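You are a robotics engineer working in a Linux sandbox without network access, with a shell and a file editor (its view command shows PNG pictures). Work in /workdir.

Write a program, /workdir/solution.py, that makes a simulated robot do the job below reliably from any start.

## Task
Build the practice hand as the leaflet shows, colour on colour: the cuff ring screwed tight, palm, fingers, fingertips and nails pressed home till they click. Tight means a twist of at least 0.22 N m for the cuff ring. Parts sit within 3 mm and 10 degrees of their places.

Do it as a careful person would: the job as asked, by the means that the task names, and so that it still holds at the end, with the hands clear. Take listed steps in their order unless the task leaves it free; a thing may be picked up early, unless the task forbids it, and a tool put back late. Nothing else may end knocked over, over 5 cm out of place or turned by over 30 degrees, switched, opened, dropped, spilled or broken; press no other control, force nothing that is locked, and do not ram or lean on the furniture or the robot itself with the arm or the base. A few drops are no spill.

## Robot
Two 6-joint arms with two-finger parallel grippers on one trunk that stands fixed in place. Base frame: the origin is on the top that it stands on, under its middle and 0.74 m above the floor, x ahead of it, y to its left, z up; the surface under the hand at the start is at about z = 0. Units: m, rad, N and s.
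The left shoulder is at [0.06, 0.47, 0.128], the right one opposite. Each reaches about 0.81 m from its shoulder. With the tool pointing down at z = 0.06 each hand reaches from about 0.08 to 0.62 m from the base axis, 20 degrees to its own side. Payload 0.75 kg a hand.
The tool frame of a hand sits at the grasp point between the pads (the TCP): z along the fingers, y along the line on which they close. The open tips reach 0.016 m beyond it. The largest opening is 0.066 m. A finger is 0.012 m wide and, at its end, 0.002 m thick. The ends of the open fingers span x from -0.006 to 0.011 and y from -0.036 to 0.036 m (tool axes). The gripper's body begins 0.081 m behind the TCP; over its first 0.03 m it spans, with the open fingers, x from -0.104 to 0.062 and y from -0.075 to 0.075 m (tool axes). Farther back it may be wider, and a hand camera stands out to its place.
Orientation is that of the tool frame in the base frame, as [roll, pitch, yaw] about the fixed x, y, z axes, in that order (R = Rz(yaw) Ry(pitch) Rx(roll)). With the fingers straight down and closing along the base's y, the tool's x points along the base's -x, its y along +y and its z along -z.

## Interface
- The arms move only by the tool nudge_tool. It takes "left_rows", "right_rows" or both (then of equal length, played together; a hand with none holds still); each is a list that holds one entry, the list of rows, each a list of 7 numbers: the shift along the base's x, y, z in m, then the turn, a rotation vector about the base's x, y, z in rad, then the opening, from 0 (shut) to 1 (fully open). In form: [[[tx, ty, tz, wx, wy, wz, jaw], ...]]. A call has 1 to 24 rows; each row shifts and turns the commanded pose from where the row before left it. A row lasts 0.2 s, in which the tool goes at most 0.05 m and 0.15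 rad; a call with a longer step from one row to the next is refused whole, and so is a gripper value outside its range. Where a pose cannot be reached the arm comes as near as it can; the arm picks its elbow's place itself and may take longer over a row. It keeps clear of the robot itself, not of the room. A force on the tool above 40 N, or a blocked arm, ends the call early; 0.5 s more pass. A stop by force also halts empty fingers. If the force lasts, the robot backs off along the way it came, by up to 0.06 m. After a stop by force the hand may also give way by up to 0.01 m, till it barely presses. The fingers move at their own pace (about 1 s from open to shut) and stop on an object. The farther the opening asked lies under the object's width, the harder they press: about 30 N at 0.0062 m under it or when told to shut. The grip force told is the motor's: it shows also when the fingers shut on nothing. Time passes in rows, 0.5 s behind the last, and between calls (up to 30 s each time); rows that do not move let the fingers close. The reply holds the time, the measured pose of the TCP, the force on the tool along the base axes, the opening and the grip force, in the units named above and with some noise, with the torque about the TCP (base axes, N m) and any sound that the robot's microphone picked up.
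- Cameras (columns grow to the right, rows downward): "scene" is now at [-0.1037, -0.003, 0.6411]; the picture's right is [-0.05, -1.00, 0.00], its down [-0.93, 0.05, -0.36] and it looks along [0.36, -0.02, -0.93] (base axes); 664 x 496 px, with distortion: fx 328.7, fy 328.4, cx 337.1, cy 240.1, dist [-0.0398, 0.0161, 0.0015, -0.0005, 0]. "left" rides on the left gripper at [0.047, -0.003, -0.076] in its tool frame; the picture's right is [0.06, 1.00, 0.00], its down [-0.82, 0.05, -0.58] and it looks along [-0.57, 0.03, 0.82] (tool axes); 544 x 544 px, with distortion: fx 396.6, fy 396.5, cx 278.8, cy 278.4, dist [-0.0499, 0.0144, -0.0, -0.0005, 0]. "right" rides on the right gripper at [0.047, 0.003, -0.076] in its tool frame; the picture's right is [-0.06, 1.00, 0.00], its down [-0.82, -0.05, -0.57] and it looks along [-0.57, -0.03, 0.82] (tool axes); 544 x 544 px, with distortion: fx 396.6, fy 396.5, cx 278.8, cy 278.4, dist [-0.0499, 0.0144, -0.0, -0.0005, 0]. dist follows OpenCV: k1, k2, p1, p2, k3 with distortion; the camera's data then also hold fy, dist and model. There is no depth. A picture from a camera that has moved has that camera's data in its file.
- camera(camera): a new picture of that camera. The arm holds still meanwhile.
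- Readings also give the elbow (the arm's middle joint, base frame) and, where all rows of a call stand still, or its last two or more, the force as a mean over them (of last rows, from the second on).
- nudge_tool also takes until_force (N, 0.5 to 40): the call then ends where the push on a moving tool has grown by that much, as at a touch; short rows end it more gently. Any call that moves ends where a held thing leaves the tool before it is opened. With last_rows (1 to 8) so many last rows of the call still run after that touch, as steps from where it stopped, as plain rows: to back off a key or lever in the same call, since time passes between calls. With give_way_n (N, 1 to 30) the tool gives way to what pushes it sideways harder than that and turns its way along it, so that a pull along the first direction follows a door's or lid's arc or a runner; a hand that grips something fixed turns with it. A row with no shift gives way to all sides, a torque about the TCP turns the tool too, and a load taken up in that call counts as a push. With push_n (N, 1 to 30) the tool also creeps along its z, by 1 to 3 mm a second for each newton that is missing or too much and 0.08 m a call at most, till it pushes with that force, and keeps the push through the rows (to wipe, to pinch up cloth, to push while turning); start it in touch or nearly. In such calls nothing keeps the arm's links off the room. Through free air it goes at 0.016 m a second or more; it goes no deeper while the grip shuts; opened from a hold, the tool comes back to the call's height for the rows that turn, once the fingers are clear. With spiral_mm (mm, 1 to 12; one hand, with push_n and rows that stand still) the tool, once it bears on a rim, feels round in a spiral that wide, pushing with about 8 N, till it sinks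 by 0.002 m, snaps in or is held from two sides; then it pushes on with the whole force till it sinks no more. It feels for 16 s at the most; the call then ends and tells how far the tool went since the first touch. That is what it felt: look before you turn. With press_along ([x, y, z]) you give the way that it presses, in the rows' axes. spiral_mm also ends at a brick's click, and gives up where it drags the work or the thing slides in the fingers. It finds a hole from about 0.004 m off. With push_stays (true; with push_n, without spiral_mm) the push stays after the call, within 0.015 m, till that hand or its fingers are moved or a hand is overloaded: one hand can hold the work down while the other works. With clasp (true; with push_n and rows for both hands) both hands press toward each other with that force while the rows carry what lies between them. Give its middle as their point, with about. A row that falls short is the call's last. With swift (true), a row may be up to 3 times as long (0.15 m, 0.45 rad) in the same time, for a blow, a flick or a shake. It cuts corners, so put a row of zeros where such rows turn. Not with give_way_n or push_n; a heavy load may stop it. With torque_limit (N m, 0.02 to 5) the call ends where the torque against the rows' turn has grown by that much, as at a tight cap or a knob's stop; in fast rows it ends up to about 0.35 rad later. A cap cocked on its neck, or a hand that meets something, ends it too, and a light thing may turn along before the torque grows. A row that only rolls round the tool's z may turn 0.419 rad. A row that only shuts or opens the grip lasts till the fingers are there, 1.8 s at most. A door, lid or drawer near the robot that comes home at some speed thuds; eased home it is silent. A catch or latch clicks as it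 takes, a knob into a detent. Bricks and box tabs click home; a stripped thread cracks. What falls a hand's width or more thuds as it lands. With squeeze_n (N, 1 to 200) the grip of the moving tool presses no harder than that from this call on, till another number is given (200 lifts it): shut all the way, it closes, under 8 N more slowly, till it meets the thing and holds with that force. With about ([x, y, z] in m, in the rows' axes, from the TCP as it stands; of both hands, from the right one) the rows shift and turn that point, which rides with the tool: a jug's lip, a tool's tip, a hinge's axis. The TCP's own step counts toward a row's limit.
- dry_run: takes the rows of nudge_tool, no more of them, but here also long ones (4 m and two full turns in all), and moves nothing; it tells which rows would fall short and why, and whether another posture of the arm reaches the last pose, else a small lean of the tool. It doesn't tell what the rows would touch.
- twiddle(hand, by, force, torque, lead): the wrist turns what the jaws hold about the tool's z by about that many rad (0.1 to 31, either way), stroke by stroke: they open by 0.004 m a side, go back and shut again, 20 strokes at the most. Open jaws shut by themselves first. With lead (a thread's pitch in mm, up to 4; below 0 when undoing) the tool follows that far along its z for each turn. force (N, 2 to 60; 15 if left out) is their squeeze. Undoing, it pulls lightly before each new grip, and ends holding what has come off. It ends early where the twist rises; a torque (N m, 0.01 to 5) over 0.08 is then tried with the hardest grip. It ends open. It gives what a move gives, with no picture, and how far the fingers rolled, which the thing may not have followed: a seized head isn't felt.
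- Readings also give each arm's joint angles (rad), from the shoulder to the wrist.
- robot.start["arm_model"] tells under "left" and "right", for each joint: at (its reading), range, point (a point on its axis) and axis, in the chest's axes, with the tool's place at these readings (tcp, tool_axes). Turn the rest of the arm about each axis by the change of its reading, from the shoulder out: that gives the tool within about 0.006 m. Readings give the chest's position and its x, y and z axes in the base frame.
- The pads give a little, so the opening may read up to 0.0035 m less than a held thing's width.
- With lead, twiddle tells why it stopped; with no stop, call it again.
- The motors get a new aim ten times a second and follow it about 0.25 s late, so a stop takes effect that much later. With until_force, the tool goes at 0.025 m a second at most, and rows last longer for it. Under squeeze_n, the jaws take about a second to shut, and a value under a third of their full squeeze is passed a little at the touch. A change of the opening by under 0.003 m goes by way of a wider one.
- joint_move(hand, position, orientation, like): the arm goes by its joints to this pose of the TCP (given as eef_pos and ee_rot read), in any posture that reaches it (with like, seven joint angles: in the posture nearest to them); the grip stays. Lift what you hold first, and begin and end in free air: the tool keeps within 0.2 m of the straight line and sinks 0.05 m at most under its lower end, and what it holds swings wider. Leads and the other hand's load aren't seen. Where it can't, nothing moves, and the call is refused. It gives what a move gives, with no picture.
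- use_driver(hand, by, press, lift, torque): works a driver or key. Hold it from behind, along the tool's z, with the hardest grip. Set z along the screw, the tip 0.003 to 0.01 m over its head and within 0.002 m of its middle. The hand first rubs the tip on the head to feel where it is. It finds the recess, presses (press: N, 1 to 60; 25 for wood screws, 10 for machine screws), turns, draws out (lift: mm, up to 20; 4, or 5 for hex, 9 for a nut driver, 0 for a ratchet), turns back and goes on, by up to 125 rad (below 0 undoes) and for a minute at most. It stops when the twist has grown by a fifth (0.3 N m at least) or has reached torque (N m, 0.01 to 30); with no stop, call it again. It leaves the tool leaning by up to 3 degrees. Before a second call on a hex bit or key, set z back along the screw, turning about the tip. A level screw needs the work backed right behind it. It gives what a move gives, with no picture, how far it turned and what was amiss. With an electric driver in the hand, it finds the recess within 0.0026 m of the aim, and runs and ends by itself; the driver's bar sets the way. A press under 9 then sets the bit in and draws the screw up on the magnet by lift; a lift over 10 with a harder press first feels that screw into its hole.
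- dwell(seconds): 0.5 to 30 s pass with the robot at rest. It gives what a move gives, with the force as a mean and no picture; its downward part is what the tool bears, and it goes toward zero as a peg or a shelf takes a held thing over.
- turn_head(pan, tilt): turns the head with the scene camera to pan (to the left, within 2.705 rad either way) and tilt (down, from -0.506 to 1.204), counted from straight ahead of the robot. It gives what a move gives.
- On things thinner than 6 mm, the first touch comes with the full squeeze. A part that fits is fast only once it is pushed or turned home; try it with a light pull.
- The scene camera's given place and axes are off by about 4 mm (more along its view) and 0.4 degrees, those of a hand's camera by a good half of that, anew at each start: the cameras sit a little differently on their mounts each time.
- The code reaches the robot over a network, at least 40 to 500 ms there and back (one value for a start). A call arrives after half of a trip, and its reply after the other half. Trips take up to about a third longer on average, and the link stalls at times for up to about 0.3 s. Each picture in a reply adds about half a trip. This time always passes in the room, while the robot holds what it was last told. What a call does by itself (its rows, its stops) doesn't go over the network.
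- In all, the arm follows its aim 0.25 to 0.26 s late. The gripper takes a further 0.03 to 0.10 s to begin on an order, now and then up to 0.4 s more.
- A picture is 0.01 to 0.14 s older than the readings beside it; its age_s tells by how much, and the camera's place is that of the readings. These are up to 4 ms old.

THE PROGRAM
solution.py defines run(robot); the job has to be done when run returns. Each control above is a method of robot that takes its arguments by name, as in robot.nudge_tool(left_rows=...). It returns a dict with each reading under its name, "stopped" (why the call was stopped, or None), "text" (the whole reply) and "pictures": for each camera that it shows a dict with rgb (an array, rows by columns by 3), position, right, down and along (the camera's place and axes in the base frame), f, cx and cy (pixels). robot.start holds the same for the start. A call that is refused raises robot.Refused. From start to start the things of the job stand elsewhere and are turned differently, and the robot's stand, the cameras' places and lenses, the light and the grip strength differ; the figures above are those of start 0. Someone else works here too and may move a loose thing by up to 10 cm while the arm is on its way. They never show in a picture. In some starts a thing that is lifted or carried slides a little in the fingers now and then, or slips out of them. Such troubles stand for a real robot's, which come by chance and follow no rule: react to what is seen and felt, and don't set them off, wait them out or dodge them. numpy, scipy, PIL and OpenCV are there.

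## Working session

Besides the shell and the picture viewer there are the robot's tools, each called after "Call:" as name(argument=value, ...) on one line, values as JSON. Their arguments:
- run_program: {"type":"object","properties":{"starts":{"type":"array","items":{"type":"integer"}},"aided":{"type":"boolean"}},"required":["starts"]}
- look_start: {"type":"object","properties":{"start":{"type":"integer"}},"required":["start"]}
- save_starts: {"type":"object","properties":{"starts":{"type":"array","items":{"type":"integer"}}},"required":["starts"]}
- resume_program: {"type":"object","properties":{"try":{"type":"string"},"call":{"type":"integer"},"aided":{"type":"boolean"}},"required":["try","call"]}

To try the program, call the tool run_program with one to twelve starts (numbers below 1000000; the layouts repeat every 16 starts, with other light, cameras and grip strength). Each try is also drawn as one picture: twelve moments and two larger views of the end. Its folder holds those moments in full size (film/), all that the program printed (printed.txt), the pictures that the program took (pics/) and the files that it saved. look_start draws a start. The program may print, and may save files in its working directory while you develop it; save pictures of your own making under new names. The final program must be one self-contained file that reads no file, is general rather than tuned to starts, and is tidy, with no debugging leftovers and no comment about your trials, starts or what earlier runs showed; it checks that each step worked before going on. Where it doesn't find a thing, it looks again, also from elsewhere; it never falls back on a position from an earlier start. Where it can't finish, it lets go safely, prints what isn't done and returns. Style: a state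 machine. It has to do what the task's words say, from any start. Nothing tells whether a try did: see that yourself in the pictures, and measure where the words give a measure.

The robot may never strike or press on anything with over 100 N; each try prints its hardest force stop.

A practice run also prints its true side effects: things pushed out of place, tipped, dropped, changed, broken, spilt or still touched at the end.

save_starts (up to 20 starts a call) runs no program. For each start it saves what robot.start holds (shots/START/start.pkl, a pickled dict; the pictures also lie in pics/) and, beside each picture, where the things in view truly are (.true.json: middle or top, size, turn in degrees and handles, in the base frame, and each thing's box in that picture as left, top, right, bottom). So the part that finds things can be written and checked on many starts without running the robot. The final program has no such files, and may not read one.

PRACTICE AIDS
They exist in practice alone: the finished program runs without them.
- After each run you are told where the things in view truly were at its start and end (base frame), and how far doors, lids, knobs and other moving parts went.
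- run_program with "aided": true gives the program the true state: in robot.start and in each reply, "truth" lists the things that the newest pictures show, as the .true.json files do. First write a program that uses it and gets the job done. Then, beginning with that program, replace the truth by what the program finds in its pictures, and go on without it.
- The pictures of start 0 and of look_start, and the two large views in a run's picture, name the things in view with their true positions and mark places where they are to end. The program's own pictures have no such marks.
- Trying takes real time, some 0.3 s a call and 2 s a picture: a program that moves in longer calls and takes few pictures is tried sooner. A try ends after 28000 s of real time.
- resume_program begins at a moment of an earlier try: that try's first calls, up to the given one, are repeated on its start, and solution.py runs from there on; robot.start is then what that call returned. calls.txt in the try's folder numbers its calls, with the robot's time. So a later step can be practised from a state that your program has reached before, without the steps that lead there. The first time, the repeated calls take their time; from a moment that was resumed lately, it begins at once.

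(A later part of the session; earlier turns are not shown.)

```bash
cd /workdir; ls; wc -l src/*.py; cat build.py
```

```text
__pycache__
an.py
ba.pkl
ba2.py
build.py
dev.py
dim.json
dim0.py
e1.py
ed.py
ex_drop.py
ex_edge.py
ex_nail.py
ex_probe.py
ex_rake.py
head.txt
leaflets.pkl
lg.py
lib0.py
lv.py
mont.py
old
ov.py
pics
rec.py
runs
shots
size_head.txt
solution.py
src
st.py
start0
t.py
t2.py
t3.sh
ta.py
th.py
tp.py
tpalm.py
ts.py
v
    97 src/a_geo.py
   246 src/b_shape.py
   308 src/c_see.py
   314 src/d_arm.py
   242 src/e_world.py
   239 src/f_space.py
   438 src/g_plan.py
   280 src/h_find.py
    83 src/i_move.py
   254 src/j_survey.py
   448 src/k_work.py
   216 src/l_job.py
  3165 total
"""build.py [out]: joins the src pieces into one file"""
import glob,json,sys,ast,builtins,textwrap
def text():
    D=json.load(open('/workdir/dim.json')); lines=[]
    for k,v in D.items():
        s=json.dumps(v).replace('-0.0,','0.0,').replace('[[','[(').replace(']]',')]').replace('], [','),\0(')
        s=s if '(' in s else '('+s[1:-1]+')'
        w=textwrap.wrap(('"%s": %s,'%(k,s)).replace(' ','\1').replace('\0',' '),116,subsequent_indent=' '*(len(k)+5),break_on_hyphens=False)
        lines+=['    '+x.replace('\1',' ') for x in w]
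    size=open('/workdir/size_head.txt').read()+'DIM = {\n'+'\n'.join(lines)+'\n}\n'
    P=[open(f).read() for f in sorted(glob.glob('/workdir/src/[a-z]_*.py'))]
    return open('/workdir/head.txt').read()+'\n\n'.join([P[0],size]+P[1:])
if __name__=='__main__':
    s=text(); t=ast.parse(s)
    N=[n for n in ast.walk(t)]
    defined={n.id for n in N if isinstance(n,ast.Name) and not isinstance(n.ctx,ast.Load)}|{n.name for n in N if isinstance(n,(ast.FunctionDef,ast.ClassDef,ast.ExceptHandler))}|{n.arg for n in N if isinstance(n,ast.arg)}|{a.asname or a.name for n in N if isinstance(n,(ast.Import,ast.ImportFrom)) for a in n.names}
    used={n.id for n in N if isinstance(n,ast.Name) and isinstance(n.ctx,ast.Load)}; attrs={n.attr for n in N if isinstance(n,ast.Attribute) and isinstance(n.ctx,ast.Load)}
    print('undefined',used-defined-set(dir(builtins))); print('unused',defined-used-attrs-{'_'})
    print('set only',{n.attr for n in N if isinstance(n,ast.Attribute) and not isinstance(n.ctx,ast.Load)}-attrs)
    own={n.attr for n in N if isinstance(n,ast.Attribute) and not isinstance(n.ctx,ast.Load)}|defined
    print('attrs?',{n.attr for n in N if isinstance(n,ast.Attribute) and n.attr not in own and isinstance(n.value,ast.Name) and n.value.id in('self','arm','world','thing','handling','planner','holds','space')})
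    print(len(s.split('\n')),'lines; long:',sum(len(l)>125 for l in s.split('\n')))
    open(sys.argv[1] if len(sys.argv)>1 else '/workdir/v/built.py','w').write(s)
```

```bash
cd /workdir; cat src/k_work.py
```

```text
# ---------------------------------------------------------------- handling the parts

PUSH = 2.5              # N, one step of pressing
PUSHES = dict(wrist=1, ring=1, palm=8, finger=6, tip=6, nail=9)     # the most steps that a part gets
EMPTY = 0.0005          # the most that jaws shut on nothing read
REST = 1.5              # N, left on a clicked part so that the hand does not pull it off again
FEELERS = (0, 0, 0, 1.3, -1.3, 2.5, -2.5)      # mm off the aim along the line of sight, try by try
NAIL_FEELERS = ((0, 0.4), (0, 1.2), (0, -0.4), (1.3, 0.4), (-1.3, 0.4), (0, 2.1), (0, -1.2), (0, 0.4))  # in the slot's frame
BEARING = 6.0           # N with which the jaws' ends feel for the table
RING_REST = 0.004       # how much higher the ring lies before it is screwed
UNSCREWED = np.array([0.0007, 0.0007, 0.001, 1.2 * DEG, 1.2 * DEG, 1 * DEG])
PITCH = 0.002
WIND_UP = 4.5 * DEG     # how far the wrist winds up before the base follows
TIGHT = 0.36            # N m over what the turning hand's own friction reads


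class Lost(Trouble):
    """A thing does not show where it should."""

    def __init__(self, thing):
        super().__init__(f"the {thing.name} is not where it was")
        self.thing = thing


def find_again(world, arm, things, spread):
    """A look at the things, the first of which may have been shifted meanwhile.
    A nail seen edge-on hardly shows; then what it stands in has to do."""
    view, first = arm.picture(), things[0]
    for share in (0.4, 1.5):
        world.belief.loosen(first.chain()[-1], spread * share)
        if world.look(view, things) or first.kind == "nail" and first.on and world.look(view, [first.on]):
            return view
    raise Lost(first)


class Handling:
    """One arm takes one part to its goal."""

    def __init__(self, world, thing, move):
        self.world, self.thing, self.move, self.aborted = world, thing, move, False
        self.nail = thing.kind == "nail"
        self.prick_ears()

    @property
    def arm(self):
        return self.move.arm

    # taking

    def grasp_pose(self):
        return self.thing.place @ self.move.hold.pose

    def approach(self):
        """Brings the open jaws before the part. False if it is turned otherwise than thought."""
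        world, arm, thing = self.world, self.arm, self.thing
        take_turn(world, arm)
        arm.sync()
        travel(world, arm, arm.joints_at(back_off(self.grasp_pose(), 0.055)), self.move.hold.gape / OPENING)
        before, spread = thing.place, resting_spread(thing.chain()[-1].T)
        recheck(world, find_again(world, arm, [thing], spread), thing, spread)
        return norm(gap(thing.place, before) * np.repeat((1 / 0.015, 1 / (12 * DEG)), 3)) < 1

    def close_in(self):
        """A last look, then the hand goes to the part; to rake it, with shut jaws."""
        arm, thing = self.arm, self.thing
        arm.go(back_off(self.grasp_pose(), 0.025))
        find_again(self.world, arm, [thing], resting_spread(thing.chain()[-1].T) / 4)
        for distance in (0.012, 0.004):
            arm.go(back_off(self.grasp_pose(), distance), pace=0.4, jaw=arm.jaw * (self.move.hold.width > 0))

    def grasp(self):
        arm, thing = self.arm, self.thing
        self.close_in()
        if not arm.settle(self.grasp_pose(), PADS, 0.001, 4):
            raise Lost(thing)
        if self.nail and thing.on is None:
            self.touch_ground()
            arm.relax(BEARING / 2)
        arm.grip(0)
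        if not max(self.move.hold.width - 0.006, EMPTY) < arm.width < self.move.hold.width + 0.004:
            raise Lost(thing)
        self.take_over()

    def take_over(self):
        """From now on the part rides in the jaws, which have centred it."""
        arm, thing = self.arm, self.thing
        T = inv(arm.T) @ thing.place
        T = shifted(T, (0, -(T @ self.move.hold.pose)[1, 3], 0))
        self.world.put(thing.name, T, about_pads(T, PINCHED if self.nail else GRIPPED), arm)
        arm.held = thing

    def touch_ground(self):
        """A nail lies so flat that the jaws' ends must come down till they bear."""
        arm, T, depth = self.arm, self.grasp_pose(), self.arm.sinking(BEARING)
        for _ in range(int(0.012 / depth) + 2):
            height = arm.T[2, 3]
            arm.go(shifted(T, (height - T[2, 3] - depth) * UP), pace=0.1, free=False)
            if height - arm.T[2, 3] < 0.3 * depth:
                break

    def rake(self):
        """Draws the nail along under the shut jaws. How it lies afterwards has to be found out."""
        arm = self.arm
        self.close_in()
        arm.grip(0)
        arm.settle(shifted(self.grasp_pose(), 0.003 * UP), PADS, 0.001, 3)
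        self.touch_ground()
        start, way = arm.T, (self.goal - self.thing.place)[:3, 3] * (1, 1, 0)
        self.world.forget(self.thing)
        arm.follow([arm.joints_at(shifted(start, t * way - arm.sinking(BEARING) * UP))
                    for t in np.linspace(0, 1 + 0.006 / norm(way), 16)], free=False)
        arm.relax()
        for distance in (0.01, 0.04):
            arm.go(back_off(shifted(start, way), distance), pace=0.4)

    def lift(self):
        """False if the part turns out to be held otherwise than planned."""
        arm, start = self.arm, self.arm.T
        for height in (0.008, 0.03):
            arm.go(shifted(start, height * UP), pace=0.3, free=height > 0.01)
        self.see_held(arm.picture())
        return norm(gap(inv(self.thing.T), self.move.hold.pose)[3:]) < 10 * DEG

    def see_held(self, view):
        """Measures how the part sits in the jaws, where it may have slid. False if the jaws hide it."""
        world, thing = self.world, self.thing
        if self.arm.width < EMPTY:
            raise Lost(thing)
        slid = slid_pose(world, view, thing)
        if slid is None:
            world.belief.loosen(thing, about_pads(thing.T, CREPT))
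        else:
            world.put(thing.name, slid, about_pads(slid, 1.5 * GRIPPED), self.arm)
        shows = world.look(view, [thing], alone=True)
        if not shows and not self.nail:
            raise Lost(thing)
        return shows

    def hand_over(self, offer):
        """The other hand takes a nail by its flat sides, out of the jaws that have it by its edges."""
        world, giver, taker = self.world, self.arm, self.move.on
        hold = Hold(inv(self.move.goal), THIN, gape(THIN))
        take_turn(world, giver)
        travel(world, giver, giver.joints_at(offer))
        self.see_held(giver.picture())
        taker.sync()
        travel(world, taker, taker.joints_at(self.thing.place @ back_off(hold.pose, 0.1)), hold.gape / OPENING)
        if not any(self.pluck(taker, hold) for _ in range(3)):
            raise Trouble("the other hand does not get hold of it")
        self.move, giver.held = self.move._replace(arm=taker, hold=hold), None
        self.take_over()
        giver.grip(loosened(giver.width))
        for distance in (0.015, 0.07):
            giver.go(giver.T @ pose(-distance * UP), pace=0.4)
        park(world, giver)
        self.see_held(taker.picture())

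    def pluck(self, taker, hold):
        """One try to shut the taker's jaws on the offered nail. If it fails they go back."""
        world, thing = self.world, self.thing

        def go(distance, pace):
            taker.go(thing.place @ back_off(hold.pose, distance), pace=pace)

        for distance in (0.055, 0.025):
            go(distance, 0.7)
            world.belief.loosen(thing, about_pads(thing.T, OFFERED))
            world.look(taker.picture(), [thing], alone=True)
        go(0.012, 0.4)
        go(0.004, 0.4)
        if taker.settle(thing.place @ hold.pose, PADS, 0.001, 4):
            taker.grip(0)
            if EMPTY < taker.width < hold.width + 0.003:
                return True
        taker.grip(hold.gape)
        go(0.025, 0.4)
        go(0.1, 0.7)
        self.see_held(self.arm.picture())
        return False

    # putting

    @property
    def goal(self):
        return self.move.goal if self.move.on is None else self.move.on.place @ self.move.goal

    @property
    def entry(self):
        return 0.0 if self.move.on is None else ENTRY[self.thing.kind]

    @property
    def bottom(self):
        return RING_REST * (self.thing.kind == "ring" and self.move.final)

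    @property
    def clicks(self):
        return self.move.final and self.thing.name in CLICKING

    @property
    def error(self):
        return self.thing.place[:3, 3] - self.goal[:3, 3]

    def prick_ears(self):
        self.held_before, self.owed_before = self.world.ears.holding, max(self.world.clicks_owed, 0)

    @property
    def heard(self):
        return self.clicks * (self.world.ears.holding - self.held_before)

    @property
    def clicked(self):
        """While another part still owes its click, one click alone does not tell."""
        return self.heard > self.owed_before

    def tool_at(self, height, aside=0):
        return shifted(self.goal, height * UP + aside) @ inv(self.thing.T)

    def carry(self):
        """Brings the part over its goal, high enough to touch nothing before it has looked."""
        world, arm = self.world, self.arm
        take_turn(world, arm)
        for _ in range(3):
            heights = self.entry + HOVER + np.arange(0.01, 0.07, 0.01)
            q = arm.joints_at(np.array([self.tool_at(height) for height in heights]))
            room = Space(world, arm, load=self.thing).room_at(np.nan_to_num(q), [arm.width])
            merit = np.where(leeway(q) > 0, np.minimum(room, 0.009) - 0.02 * heights, -1)
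            travel(world, arm, q[merit.argmax()] if merit.max() > -1 else arm.joints_at(self.tool_at(self.entry + HOVER)))
            self.aim(STANDING / 3)
            if norm(self.error[:2]) < 0.015 and norm(gap(self.thing.place, self.goal)[3:]) < 12 * DEG:
                break
        while self.error[2] > self.entry + HOVER + 0.02:
            arm.go(self.tool_at(self.error[2] - 0.015))

    def aim(self, spread):
        """Looks at the held part together with the nearest thing that shows of what it goes on."""
        world, view = self.world, self.arm.picture()
        held = [self.thing] * self.see_held(view)
        if self.move.on is None:
            return
        chain = self.move.on.chain()
        for share in (1, 3):
            world.belief.loosen(chain[-1], spread * share)
            if any(world.look(view, held + [landmark], alone=True) for landmark in chain):
                return
        raise Lost(self.move.on)

    def lower(self, bottom, aside=0):
        """Goes down in short steps, till the part is there or does not follow."""
        stride = 0.004 if self.nail and not self.move.final else 0.006
        while not self.clicked and self.error[2] > bottom + 0.001:
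            before = self.error[2]
            self.arm.go(self.tool_at(max(before - stride, bottom - 0.002), aside), pace=0.1, free=False)
            if before - self.error[2] < 0.001:
                break

    def feelers(self):
        """How far off its aim the part is brought down, try by try."""
        if self.nail:
            return MM * np.array(NAIL_FEELERS) @ self.goal[:3, :2].T
        return MM * np.outer(FEELERS, level(heading(self.goal[:3, 3] - (self.arm.T @ self.arm.eye)[:3, 3])))

    def insert(self):
        """Finds the way into the seat; where the part lands on the rim, it is lifted and aimed anew."""
        world, arm, thing, entry = self.world, self.arm, self.thing, self.entry
        deep = min(entry - 0.0018, self.bottom + 0.008) if self.move.final else 0.0028
        for aside in self.feelers():
            arm.go(self.tool_at(entry + HOVER, -0.0015 * self.nail * self.goal[:3, 1]))
            self.aim(STANDING / 30)
            arm.go(self.tool_at(entry + 0.006, aside), pace=0.3)
            self.prick_ears()
            arm.settle(self.tool_at(entry + 0.0025, aside), thing.T[:3, 3], 0.0007, 5)
            self.lower(self.bottom, aside)
            if self.nail and self.clicks and self.error[2] > 0.003:
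                self.press(2)
            if self.clicked or self.error[2] < deep:
                if not self.move.final or self.press_home():
                    return
            elif abs(self.error[2] - entry) < 0.002:
                world.touch(thing, self.move.on, self.error[2] - entry, 0.0004)
            if not self.draw_out():
                return
        raise Trouble(f"the {thing.name} does not go in")

    def press(self, pushes):
        """Presses down harder and harder. The soft wrist would shove the part aside; that is taken back as it shows."""
        arm, after_click = self.arm, 0
        point = PADS if self.nail else self.thing.T[:3, 3]
        start = carry(arm.T, point)
        for _ in range(pushes):
            drift, after_click = (carry(arm.T, point) - start)[:2], after_click + (self.heard > 0)
            if self.clicked or after_click > 3 or norm(drift) > 0.006:
                break
            arm.push(carry(arm.T, point), -PUSH * UP, -drift)

    def press_home(self):
        """Presses on the part, and thereby on all that is under it. Whether it is all the way in."""
        self.press(PUSHES[self.thing.kind])
        return self.clicked or self.error[2] < self.bottom + 0.003 and (self.heard > 0 or not self.clicks)

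    def draw_out(self):
        """Lifts the part straight up, till it is clear of its seat. False if it has clicked home meanwhile."""
        self.arm.relax()
        for _ in range(int(self.entry / 0.005) + 4):
            if self.error[2] > self.entry + 0.004:
                return True
            if self.clicked:
                return False
            self.arm.go(shifted(self.arm.T, 0.007 * UP), pace=0.3, free=False)
        raise Trouble(f"the {self.thing.name} is stuck")

    def set_down(self):
        self.arm.go(self.tool_at(0.008), pace=0.4)
        self.lower(-0.004)

    def let_go(self):
        """Leaves the part where it is meant to be, and looks whether it stays."""
        world, arm, thing, move = self.world, self.arm, self.thing, self.move
        pops = world.ears.pops
        arm.relax(REST * self.clicks)
        if world.ears.pops > pops:
            self.prick_ears()
            self.press_home()
        if move.on is None:
            world.put(thing.name, shifted(move.goal, self.error * (1, 1, 0)), resting_spread(move.goal) / 2)
        else:
            spread = SEATED if self.heard > 0 else UNCLICKED if self.clicks else UNSCREWED if self.bottom else IN_SLOT
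            world.put(thing.name, shifted(move.goal, self.bottom * UP), spread, move.on)
        arm.held, start = None, arm.T
        arm.grip(loosened(move.hold.width))
        for distance in (0.012, 0.035):
            arm.go(back_off(start, distance), pace=0.4)
        find_again(world, arm, [thing], STANDING / 3)

    # when it goes wrong

    def still_holds(self):
        self.arm.grip(0)
        return self.arm.width > max(self.move.hold.width - 0.008, EMPTY)

    def abort(self):
        """Gets the part clear of its goal, to be set down elsewhere. False if it is home after all."""
        self.aborted = True
        return norm(self.error[:2]) > 0.01 or self.draw_out()

    def abandon(self):
        """Lowers the part onto whatever is under it and lets go; where it then is has to be found out."""
        world, arm = self.world, self.arm
        try:
            for _ in range(30 * self.still_holds()):
                height = arm.T[2, 3]
                arm.go(shifted(arm.T, -0.009 * UP), pace=0.3, free=False)
                if height - arm.T[2, 3] < 0.003:
                    break
        except Trouble:
            arm.relax()
        arm.held = None
        world.forget(self.thing)


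class Turning:
    """The upright hand turns the base or the ring with its last joint, stroke by stroke."""

    def __init__(self, world, planner):
        self.world, self.planner, self.arm, self.twists = world, planner, None, [0.1]

    def take_hold(self, name, angle):
        """Grips for a turn by the angle (clockwise). Gives how much of it there is room for."""
        world, base = self.world, self.world["base"]
        stroke = self.planner.rolling(name, base.place)
        if stroke is None:
            raise Unreachable(f"no hand has room to turn the {name}")
        arm, (least, most) = stroke[0], stroke[1][:, 5]
        self.arm, angle = arm, np.clip(angle, least - most, most - least)
        first = np.clip(0, least + abs(angle) / 2, most - abs(angle) / 2) - angle / 2

        def tool_at(height):
            return over_axis(arm, base.place[:3, 3] * (1, 1, 0) + (ROLL_HEIGHT[name] + height) * UP, first)

        take_turn(world, arm)
        travel(world, arm, arm.joints_at(tool_at(0.055)), 1.0)
        for height, spread in ((0.03, STANDING), (0.012, STANDING / 5)):
            find_again(world, arm, [base], spread)
            arm.go(tool_at(height))
        arm.go(tool_at(0.004), pace=0.3)
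        if not arm.settle(tool_at(0), PADS, 0.0008, 4):
            raise Lost(world[name])
        arm.grip(0)
        if abs(arm.width - 2 * MM * (DIM["base"][2] if name == "base" else DIM["ring"][0])) > 0.004:
            raise Lost(world[name])
        return angle

    def release(self):
        arm = self.arm
        arm.relax()
        arm.grip(OPENING)
        arm.go(shifted(arm.T, 0.015 * UP), pace=0.4)
        arm.go(shifted(arm.T, 0.04 * UP))

    def move_base(self, goal):
        """One stroke toward the goal, with the base gripped by its boss."""
        world, base = self.world, self.world["base"]
        turn = gap(base.place, goal)[5]
        angle = self.take_hold("base", turn + WIND_UP * np.sign(turn))
        arm, grip = self.arm, inv(self.arm.T) @ base.place
        arm.roll(angle, pace=0.5)
        for _ in range(16):
            step = (goal - arm.T @ grip)[:3, 3] * (1, 1, 0)
            if norm(step) < 0.012:
                break
            arm.push(arm.T[:3, 3], 2 * step / norm(step))
        turn = rot_z(WIND_UP * np.sign(angle) - angle) @ base.place[:3, :3]
        world.put("base", pose((arm.T @ grip)[:3, 3] * (1, 1, 0), turn), STANDING * (0.5, 0.5, 1, 1, 1, 3))
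        self.release()
        if not recheck(world, arm.picture(), base, STANDING)[0]:
            raise Lost(base)

    def screw(self, angle):
        """One stroke on the ring. Gives how far it has turned, and whether it is tight."""
        angle = self.take_hold("ring", angle)
        arm, start, tight = self.arm, self.arm.q[5], False
        if angle < 0:
            arm.roll(angle, PITCH * angle / (2 * np.pi), pace=0.5)
        arm.push(arm.T[:3, 3], -PUSH * UP)
        for _ in range(15):
            more = min(start + angle - arm.q[5], 0.8)
            if tight or more < 0.1:
                break
            if arm.roll(more, PITCH * more / (2 * np.pi), pace=0.5, torque_limit=0.15):
                self.twists.append(arm.torque[2])
            else:
                tight = self.tighten(start + angle)
        turned = arm.q[5] - start
        self.release()
        return turned, tight

    def tighten(self, end):
        """Creeps on. True once the twist is high enough, or stays up while the jaws slip."""
        arm, twists = self.arm, []
        arm.relax()
        arm.push(arm.T[:3, 3], -2 * PUSH * UP)
        while len(twists) < 14 and arm.q[5] < end:
            arm.roll(2.5 * DEG)
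            twists.append(arm.torque[2] - np.median(self.twists))
            if len(twists) > 2 and min(twists[-2:]) > TIGHT:
                return True
            if len(twists) > 4 and max(twists[-3:]) < 0.1:
                return False
        return len(twists) > 8 and np.median(twists[-6:]) > 0.7 * TIGHT
```

```bash
cd /workdir; cat src/l_job.py; cat src/d_arm.py
```

```text
# ---------------------------------------------------------------- the state machine

State = Enum("State", "READY SURVEY CHOOSE TURN_BASE SCREW APPROACH RAKE GRASP HAND_OVER CARRY PUT PRESS "
                      "LET_GO RECOVER INSPECT FINISH END")
PATIENCE = 14           # setbacks that one step may have
HOPELESS = 90           # the cost from which a move leads nowhere


class Job:
    """Each state is a method that gives the next state. Trouble in any of them leads to RECOVER."""

    def __init__(self, robot):
        self.world = World(robot)
        self.surveyor, self.planner = Survey(self.world), Planner(self.world)
        self.turning, self.handling = Turning(self.world, self.planner), None
        self.task, self.setbacks, self.doubted = "finding the parts", Counter(), []
        self.base_goal, self.strokes, self.screwed, self.tight = None, 0, 0.0, False
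        self.pressed, self.last, self.owed = Counter(), None, 0

    def run(self):
        state = State.READY
        while state is not State.END:
            try:
                state = getattr(self, state.name.lower())()
            except (Trouble, self.world.robot.Refused) as trouble:
                state = self.set_back(trouble, state)

    def set_back(self, trouble, state):
        print(f"{self.task}: {trouble}")
        self.setbacks[self.task] += 1
        if isinstance(trouble, Lost):
            self.doubted.append(trouble.thing)
        if self.handling:
            self.planner.failures.append((self.handling.thing.name, self.handling.move))
        if self.setbacks[self.task] > PATIENCE + 3:
            return State.END if state is State.FINISH else State.FINISH
        return State.RECOVER

    def ready(self):
        for arm in self.world.arms:
            self.world.find_jaws(arm)
            arm.sync()
        self.world.strangers = [(pose([0.3, 0, 0.06]), (0.25, 0.36, 0.06), 0)]
        return State.SURVEY

    def survey(self):
        self.surveyor.run(self.doubted)
        self.doubted = []
        return State.CHOOSE

    def choose(self):
        world, planner, self.handling = self.world, self.planner, None
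        if not world.is_seated("ring"):
            self.screwed, self.tight = 0.0, False
        elif not self.tight:
            return State.SCREW
        if world.clicks_owed > self.owed and world.is_seated(self.last) and self.pressed[self.last] < 2:
            return State.PRESS
        self.owed = max(world.clicks_owed, 0)
        names = next(filter(None, ([name for name in step if not world.is_seated(name)] for step in STEPS)), None)
        if names is None:
            return State.INSPECT if self.owed else State.FINISH
        if names == ["wrist"] and self.base_is_amiss():
            return State.TURN_BASE
        found = [name for name in names if name in world.things]
        if not found:
            self.task = f"finding the {names[0]}"
            self.setbacks[self.task] += 3
            return State.SURVEY if self.setbacks[self.task] < PATIENCE else State.FINISH
        options, base = [], world["base"].place
        for name in planner.order(names, base, {name: planner.fetching(name, base) for name in names})[1]:
            if name in found and all(move.cost > 12 for _, move in options):
                options.append((name, planner.move(world[name], planner.taking(world[name]))))
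        name, move = min(options, key=lambda option: option[1].cost)
        self.task = f"the {name}"
        if move.cost > HOPELESS:
            self.doubted.append(world[name])
            self.setbacks[self.task] += 2
            raise Unreachable("no hand can bring it to its place")
        self.handling = Handling(world, world[name], move)
        return State.APPROACH

    def base_is_amiss(self):
        """Whether the base should first be turned so that the hands reach all its places well."""
        world = self.world
        if self.base_goal is None or norm((self.base_goal - world["base"].place)[:3, 3]) > 0.05:
            self.base_goal = self.planner.place_for_base()
        step = gap(self.base_goal, world["base"].place)
        return self.strokes < 6 and (abs(step[5]) > 8 * DEG or norm(step[:3]) > 0.02)

    def turn_base(self):
        self.task, self.strokes = "the base", self.strokes + 1
        self.turning.move_base(self.base_goal)
        return State.CHOOSE

    def screw(self):
        world, self.task = self.world, "the ring"
        turned, tight = self.turning.screw(2 * np.pi)
        self.screwed += turned
        if tight and self.screwed < 1.2 * np.pi:
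            self.screwed += self.turning.screw(-self.screwed - 0.5)[0]
            raise Trouble("it went on askew")
        if not tight and self.screwed > 10 * np.pi:
            self.screwed = 0.0
            raise Lost(world["ring"])
        rest = 0 if tight else max(RING_REST - PITCH * self.screwed / (2 * np.pi), 0)
        world.put("ring", shifted(seat_of("ring")[1], rest * UP), UNSCREWED, world["base"])
        if tight:
            self.tight = True
            world.put("wrist", seat_of("wrist")[1], SEATED * (2, 2, 1, 1, 1, 4), world["base"])
            find_again(world, self.turning.arm, [world["ring"], world["wrist"]], STANDING)
        return State.CHOOSE

    def approach(self):
        if self.handling.approach():
            return State.GRASP if self.handling.move.hold.width else State.RAKE
        self.setbacks[self.task] += 0.5
        return State.CHOOSE if self.setbacks[self.task] < PATIENCE else State.FINISH

    def rake(self):
        self.handling.rake()
        self.setbacks[self.task] += 1
        return State.SURVEY

    def grasp(self):
        self.handling.grasp()
        return self.onward() if self.handling.lift() else self.plan_anew(direct=True)

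    def onward(self):
        return State.HAND_OVER if isinstance(self.handling.move.on, Arm) else State.CARRY

    def plan_anew(self, direct):
        handling = self.handling
        move = self.planner.move(handling.thing, self.planner.holding(handling.thing), direct)
        handling.move = move if move.cost < np.inf else self.planner.shedding(handling.thing, handling.move)
        return self.onward()

    def hand_over(self):
        self.handling.hand_over(self.planner.meeting(self.handling.thing, self.handling.move))
        return self.plan_anew(direct=True)

    def carry(self):
        self.handling.carry()
        return State.PUT

    def put(self):
        if self.handling.move.on is None:
            self.handling.set_down()
        else:
            self.handling.insert()
        return State.LET_GO

    def press(self):
        """A click is missing: the last part is pressed again, and with it all that carries it."""
        self.task = f"the {self.last}"
        self.pressed[self.last] += 1
        move = self.planner.pressing(self.world[self.last])
        if move.cost > HOPELESS:
            return State.CHOOSE
        handling = self.handling = Handling(self.world, self.world[self.last], move)
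        handling.approach()
        handling.grasp()
        handling.prick_ears()
        handling.lower(0)
        handling.press_home()
        return State.LET_GO

    def let_go(self):
        handling = self.handling
        if handling.move.final:
            self.last = handling.thing.name
        else:
            self.setbacks[self.task] += 1
        handling.let_go()
        return State.CHOOSE if self.setbacks[self.task] < PATIENCE else State.FINISH

    def recover(self):
        """Puts down what is still held, frees the hands and takes stock."""
        world, handling = self.world, self.handling
        if handling and handling.arm.held:
            if handling.still_holds() and not handling.aborted:
                if not handling.abort():
                    return State.LET_GO
                return self.plan_anew(direct=False)
            handling.abandon()
        self.handling = None
        for arm in world.arms:
            withdraw(world, arm)
        return State.SURVEY if self.setbacks[self.task] < PATIENCE else State.FINISH

    def inspect(self):
        """All is put on, but a click is missing: either something has come off, or it needs pressing."""
        self.task, self.last = "the last look", min(STEPS[-1], key=lambda name: self.pressed[name])
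        if self.pressed[self.last] >= 2:
            return State.FINISH
        if not self.surveyor.confirm(self.world[self.last]):
            self.doubted += self.world[self.last].chain()
            raise Trouble("something has come off")
        return State.PRESS

    def finish(self):
        undone = [name for name in PARTS if not self.world.is_seated(name)]
        undone += ["screwing the ring tight"] * (not self.tight) + ["a part has not clicked"] * (self.world.clicks_owed > 0)
        print("Not done: " + ", ".join(undone) if undone else "The hand is built.")
        self.task = "clearing the hands"
        self.setbacks[self.task] += 2 * PATIENCE
        if self.handling and self.handling.arm.held:
            self.handling.abandon()
        for arm in self.world.arms:
            withdraw(self.world, arm)
            park(self.world, arm)
        return State.END


def run(robot):
    Job(robot).run()
# ---------------------------------------------------------------- the arms

UPPER_ARM = np.array([0.05955, 0.0, 0.3])
FOREARM, HAND = 0.3, 0.2
LOWEST = np.array([-3.05, -1.81, 0.04, -3.05, 0.15, -3.05])
HIGHEST = np.array([3.05, 1.22, 3.1, 3.05, 2.199, 3.05])
STIFFNESS = np.array([43.0, 265.0, 227.0, 10.0, 37.0, 10.4])       # N m per rad
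SAG = np.array([0.0, 2.23, 2.12, 12.0, 8.8, 0.0]) * DEG            # per metre that the hand's weight has as a lever
SLACK = np.array([0.31, 0.04, 0.02, 0.1, 0.08, 0.32]) * DEG        # what a joint's friction holds back without load
OPENING = 0.066
DOWN = np.diag([-1.0, 1.0, -1.0])


class Trouble(Exception):
    """A step did not go as planned."""


class Unreachable(Trouble):
    """No way leads there."""


def links(shoulder, q):
    """The tool's pose, and a point on each joint's axis and that axis."""
    waist = rot_z(q[..., 0])
    upper = waist @ rot_y(q[..., 1])
    fore = upper @ rot_y(q[..., 2]) @ rot_z(q[..., 3])
    tool = fore @ rot_y(q[..., 4]) @ rot_z(q[..., 5])
    elbow = shoulder + upper @ UPPER_ARM
    wrist = elbow + FOREARM * fore[..., 2]
    root = shoulder + 0 * elbow
    return (pose(wrist + HAND * tool[..., 2], tool), np.stack([root, root, elbow, wrist, wrist, wrist], -2),
            np.stack([waist[..., 2], waist[..., 1], waist[..., 1], fore[..., 2], fore[..., 1], tool[..., 2]], -2))


def jacobian(shoulder, q, point):
    _, points, axes = links(shoulder, q)
    return np.r_[np.cross(axes, point - points).T, axes.T]


def joints_for(shoulder, T):
    """The joint angles for one pose or many; NaN where the arm is too short."""
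    R = T[..., :3, :3]
    w = T[..., :3, 3] - HAND * R[..., 2] - shoulder
    waist, out = np.arctan2(w[..., 1], w[..., 0]), np.hypot(w[..., 0], w[..., 1])
    upper, crook = norm(UPPER_ARM), np.arctan2(UPPER_ARM[0], UPPER_ARM[2])
    c = ((w * w).sum(-1) - upper ** 2 - FOREARM ** 2) / (2 * upper * FOREARM)
    bend = np.arccos(np.where(np.abs(c) < 1, c, np.nan))
    lift = np.arctan2(out, w[..., 2]) - np.arctan2(FOREARM * np.sin(bend), upper + FOREARM * np.cos(bend))
    cw, sw, cp, sp = np.cos(waist), np.sin(waist), np.cos(lift + bend), np.sin(lift + bend)
    x, y, z = (np.einsum("...i,...ij->...j", np.stack(axis, -1), R)
               for axis in ((cw * cp, sw * cp, -sp), (-sw, cw, 0 * cw), (cw * sp, sw * sp, cp)))
    return np.stack([waist, lift - crook, bend + crook, np.arctan2(y[..., 2], x[..., 2]),
                     np.arccos(np.clip(z[..., 2], -1, 1)), np.arctan2(z[..., 1], -z[..., 0])], -1)


def lag_of(q):
    """How far the command must lead the joints against the arm's weight, and how much more against friction."""
    T, points, _ = links(np.zeros(3), q)
    sag = SAG * jacobian(np.zeros(3), q, points[3] + 0.03 * T[:3, 2])[2]
    return sag, SLACK + 0.64 * np.abs(sag)


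def leeway(q):
    """How far the joints are from their limits, a stretched elbow counting as one."""
    return np.nan_to_num(np.minimum(np.minimum(q - LOWEST, HIGHEST - q).min(-1), q[..., 2] - 0.5), nan=-9)


class Belief:
    """The joint covariance of all that is estimated. Each owner holds its own mean and can shift it."""

    def __init__(self):
        self.slots, self.P = {}, np.zeros((0, 0))

    def reset(self, owner, spread):
        if owner not in self.slots:
            self.slots[owner] = slice(len(self.P), len(self.P) + len(spread))
            self.P = np.pad(self.P, (0, len(spread)))
        self.fade(owner, np.zeros(len(spread)), spread)

    def drop(self, owner):
        slot = self.slots.pop(owner)
        self.P = np.delete(np.delete(self.P, slot, 0), slot, 1)
        size = slot.stop - slot.start
        self.slots = {other: s if s.start < slot.start else slice(s.start - size, s.stop - size)
                      for other, s in self.slots.items()}

    def fade(self, owner, keep, spread):
        slot = self.slots[owner]
        self.P[slot] *= keep[:, None]
        self.P[:, slot] *= keep
        self.P[slot, slot] += covariance(spread)

    def loosen(self, owner, spread):
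        self.fade(owner, np.ones(len(spread)), spread)

    def spread(self, owner):
        return np.sqrt(np.diag(self.P)[self.slots[owner]])

    def map(self, owners):
        """How the owners' poses follow from the state."""
        G = np.zeros((6 * len(owners), len(self.P)))
        for k, owner in enumerate(owners):
            G[6 * k:6 * k + 6, self.slots[owner]] = owner.sway()
        return G

    def learn(self, G, prior, step, posterior):
        gain = np.linalg.solve(prior, G @ self.P).T
        self.P -= gain @ (prior - posterior) @ gain.T
        self.P = (self.P + self.P.T) / 2
        change = gain @ step
        for owner, slot in self.slots.items():
            owner.shift(change[slot])


def covariance(spread):
    spread = np.asarray(spread, float)
    return np.diag(spread ** 2) if spread.ndim == 1 else spread


class Ears:
    """Counts the clicks of parts going home and the pops of parts coming loose."""

    def __init__(self):
        self.clicks = self.pops = 0

    @property
    def holding(self):
        return self.clicks - self.pops

    def listen(self, reply):
        for heard in re.findall(r"heard: (.*)", reply["text"]):
            self.clicks += len(re.findall(r"\b(snap|click)", heard))
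            self.pops += len(re.findall(r"\bpop", heard))
        return reply


class Arm:
    """One arm. T is the true pose of its jaws: the readings, with the errors learnt so far."""

    PLAY = 0.12 * DEG

    def __init__(self, robot, side, belief, ears):
        self.robot, self.side, self.belief, self.ears = robot, side, belief, ears
        start = robot.start
        self.shoulder = np.array(start["chest position"]) + start["arm_model"][side]["point"][1]
        self.unlearn()
        self.bias, self.jaw, self.held, self.q, self.aim = np.zeros(6), 1.0, None, None, None
        self.jaws, self.refusals = Body(None, np.eye(4), self), []
        self.take(start)
        self.eye = inv(self.told) @ camera_pose(start["pictures"][side])

    def unlearn(self):
        self.offsets, self.play, self.flange = np.zeros(6), np.zeros(6), pose([0.0011, 0.0001, 0.0016])
        self.belief.reset(self, np.r_[np.array([1.5, 1, 1, 3.5, 2, 3]) * DEG, [self.PLAY] * 6,
                                      [0.7 * MM] * 3, [0.25 * DEG] * 3])

    @property
    def place(self):
        return self.T

    def chain(self):
        return [self]

    def shift(self, step):
        self.offsets, self.play = self.offsets + step[:6], self.play + step[6:12]
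        self.flange = nudged(self.flange, step[12:])
        self.T = self.pose_at(self.q)

    def sway(self):
        J = jacobian(self.shoulder, self.q + self.offsets, self.T[:3, 3])
        return np.c_[J, J, np.kron(np.eye(2), self.T[:3, :3])]

    def pose_at(self, q):
        return links(self.shoulder, q + self.offsets + self.play)[0] @ self.flange

    def joints_at(self, T):
        """The joint readings at which the jaws truly have this pose."""
        return joints_for(self.shoulder, T @ inv(self.flange)) - self.offsets - self.play

    def take(self, reply):
        self.reply = reply
        self.force, self.torque = np.array(reply[self.side + "_wrist_force"]), np.array(reply[self.side + "_torque"])
        self.width = reply[self.side + "_grip_width"]
        self.jaws.shape = jaws_shape(self.width)
        turn = Rotation.from_euler("xyz", reply[self.side + "_ee_rot"]).as_matrix()
        self.is_at(pose(reply[self.side + "_eef_pos"], turn))

    def is_at(self, told):
        self.told = told
        q = joints_for(self.shoulder, told)
        if np.isnan(q).any():
            q = self.q
        if self.q is not None:
            keep = np.exp(-np.abs(q - self.q).max() / 0.15 - 0.01)
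            self.play = self.play * keep
            self.belief.fade(self, np.r_[np.ones(6), [keep] * 6, np.ones(6)],
                             np.r_[[0.02 * DEG * (1 - keep)] * 6, [self.PLAY * np.sqrt(1 - keep ** 2)] * 6, np.zeros(6)])
        self.q = q
        self.T = self.pose_at(q)

    def call(self, tool, **arguments):
        self.take(self.ears.listen(getattr(self.robot, tool)(**arguments)))

    def sync(self):
        """Sets the command to a known pose: the one at which the arm stays where it is."""
        self.aim, self.bias = self.q + lag_of(self.q)[0], np.zeros(6)
        T = links(self.shoulder, self.aim)[0]
        try:
            self.call("joint_move", hand=self.side, position=T[:3, 3].tolist(),
                      orientation=Rotation.from_matrix(T[:3, :3]).as_euler("xyz").tolist(),
                      like=self.reply[self.side + "_joint angles"])
        except self.robot.Refused:
            pass

    def send(self, rows, **options):
        """False if the torque limit ended the rows; any other stop is trouble."""
        for k in range(0, len(rows), 24):
            self.call("nudge_tool", **{self.side + "_rows": [np.array(rows[k:k + 24]).tolist()]}, **options)
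            stop, text = self.reply["stopped"], self.reply["text"]
            if stop or "would meet" in text:
                self.aim = self.q.copy()
                if "now the measured one" not in text:
                    self.sync()
                if not stop:
                    self.refusals.append(self.q)
                    raise Unreachable(f"the {self.side} arm would meet the robot")
                if "torque" not in stop:
                    raise Trouble(f"the {self.side} arm was stopped: {stop}")
                return False
        return True

    def command(self, aims, jaw=None, pace=1.0, rest=0, **options):
        """Takes the command through these joint angles."""
        self.jaw = self.jaw if jaw is None else jaw
        rows = []
        for a, b in zip([self.aim] + list(aims), aims):
            count = 1
            while True:
                poses = links(self.shoulder, np.linspace(a, b, count + 1))[0]
                steps = np.array([gap(B, A) for A, B in zip(poses, poses[1:])])
                over = max(norm(steps[:, :3]).max() / 0.047, norm(steps[:, 3:]).max() / 0.143,
                           np.abs(b - a).max() / count / 0.2) / pace
                if over <= 1:
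                    break
                count = int(np.ceil(count * over))
            rows += [np.r_[step, self.jaw] for step in steps]
        self.aim = np.array(aims[-1])
        return self.send(rows + [np.r_[np.zeros(6), self.jaw]] * rest, **options)

    def follow(self, path, free=True, **options):
        """Takes the joints through these readings, with the command ahead of their friction and sag.
        What error is left after moves through free air, as from a load, is learnt as a bias."""
        sag, slack = lag_of(self.q)
        aims, lead = [], np.clip((self.aim - self.q - sag - self.bias) / slack, -1, 1)
        for last, q in zip([self.q] + list(path), path):
            way, (sag, slack) = np.clip((q - last) / (0.12 * DEG), -1, 1), lag_of(q)
            lead = lead + np.abs(way) * (np.sign(way) - lead)
            aims.append(q + sag + self.bias + lead * slack)
        self.command(aims, **options)
        if free and np.abs(self.q - q).max() < 1.5 * DEG:
            self.bias = self.bias + 0.25 * (q - self.q) * (np.abs(way) == 1)

    def line(self, T, pitch=0.02):
        """Joint readings along the straight way to T."""
        step = gap(T, self.T)
        count = int(np.ceil(max(norm(step[:3]) / pitch, norm(step[3:]) / (5 * pitch), 1)))
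        return [self.joints_at(nudged(self.T, step * k / count)) for k in range(1, count + 1)]

    def go(self, T, pitch=0.02, **options):
        path = self.line(T, pitch)
        if leeway(np.array(path)).min() < -0.1:
            raise Unreachable(f"the {self.side} arm is at the end of a joint")
        self.follow(path, **options)

    def settle(self, T, point, tolerance, tries):
        """Repeats a move till this point of the tool is at its place. False if it stays far off."""
        def error():
            return norm((carry(T, point) - carry(self.T, point)) * (1, 1, 0.4))

        for _ in range(tries):
            if error() > tolerance:
                self.go(T)
        return error() < 0.0025

    def give(self, point, force):
        """How far each soft joint gives under a force at the point."""
        return jacobian(self.shoulder, self.q, point)[:3].T @ force / STIFFNESS

    def sinking(self, force):
        """How far the tool must be sent below what it rests on, to bear down with so many newtons at least."""
        J = jacobian(self.shoulder, self.q, self.T[:3, 3])[2]
        return min(0.0015 + force * J / STIFFNESS @ J, 0.009)

    def push(self, point, force, back=(0, 0)):
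        """Adds this force at the point, and the one that brings the point back sideways by so much."""
        J = jacobian(self.shoulder, self.q, point)[:2]
        self.command([self.aim + self.give(point, force + np.r_[np.linalg.solve(J / STIFFNESS @ J.T, back), 0])])

    def relax(self, bearing=0.0):
        """Takes all force off the tool, but for so many newtons downward."""
        self.command([self.q + lag_of(self.q)[0] + self.bias + self.give(self.T[:3, 3], -bearing * UP)])

    def roll(self, angle, sink=0.0, **options):
        """Turns the last joint alone (clockwise, looking along the fingers), going down a little."""
        aim = joints_for(self.shoulder, shifted(links(self.shoulder, self.aim)[0], -sink * UP))
        return self.command([np.r_[aim[:5], self.aim[5] + angle]], **options)

    def grip(self, width):
        self.jaw = min(width / OPENING, 1.0)
        self.send([np.r_[np.zeros(6), self.jaw]] * 2)

    def picture(self):
        reply = self.ears.listen(self.robot.camera(camera=self.side))
        return View(reply["pictures"][self.side], self, self.eye)
```

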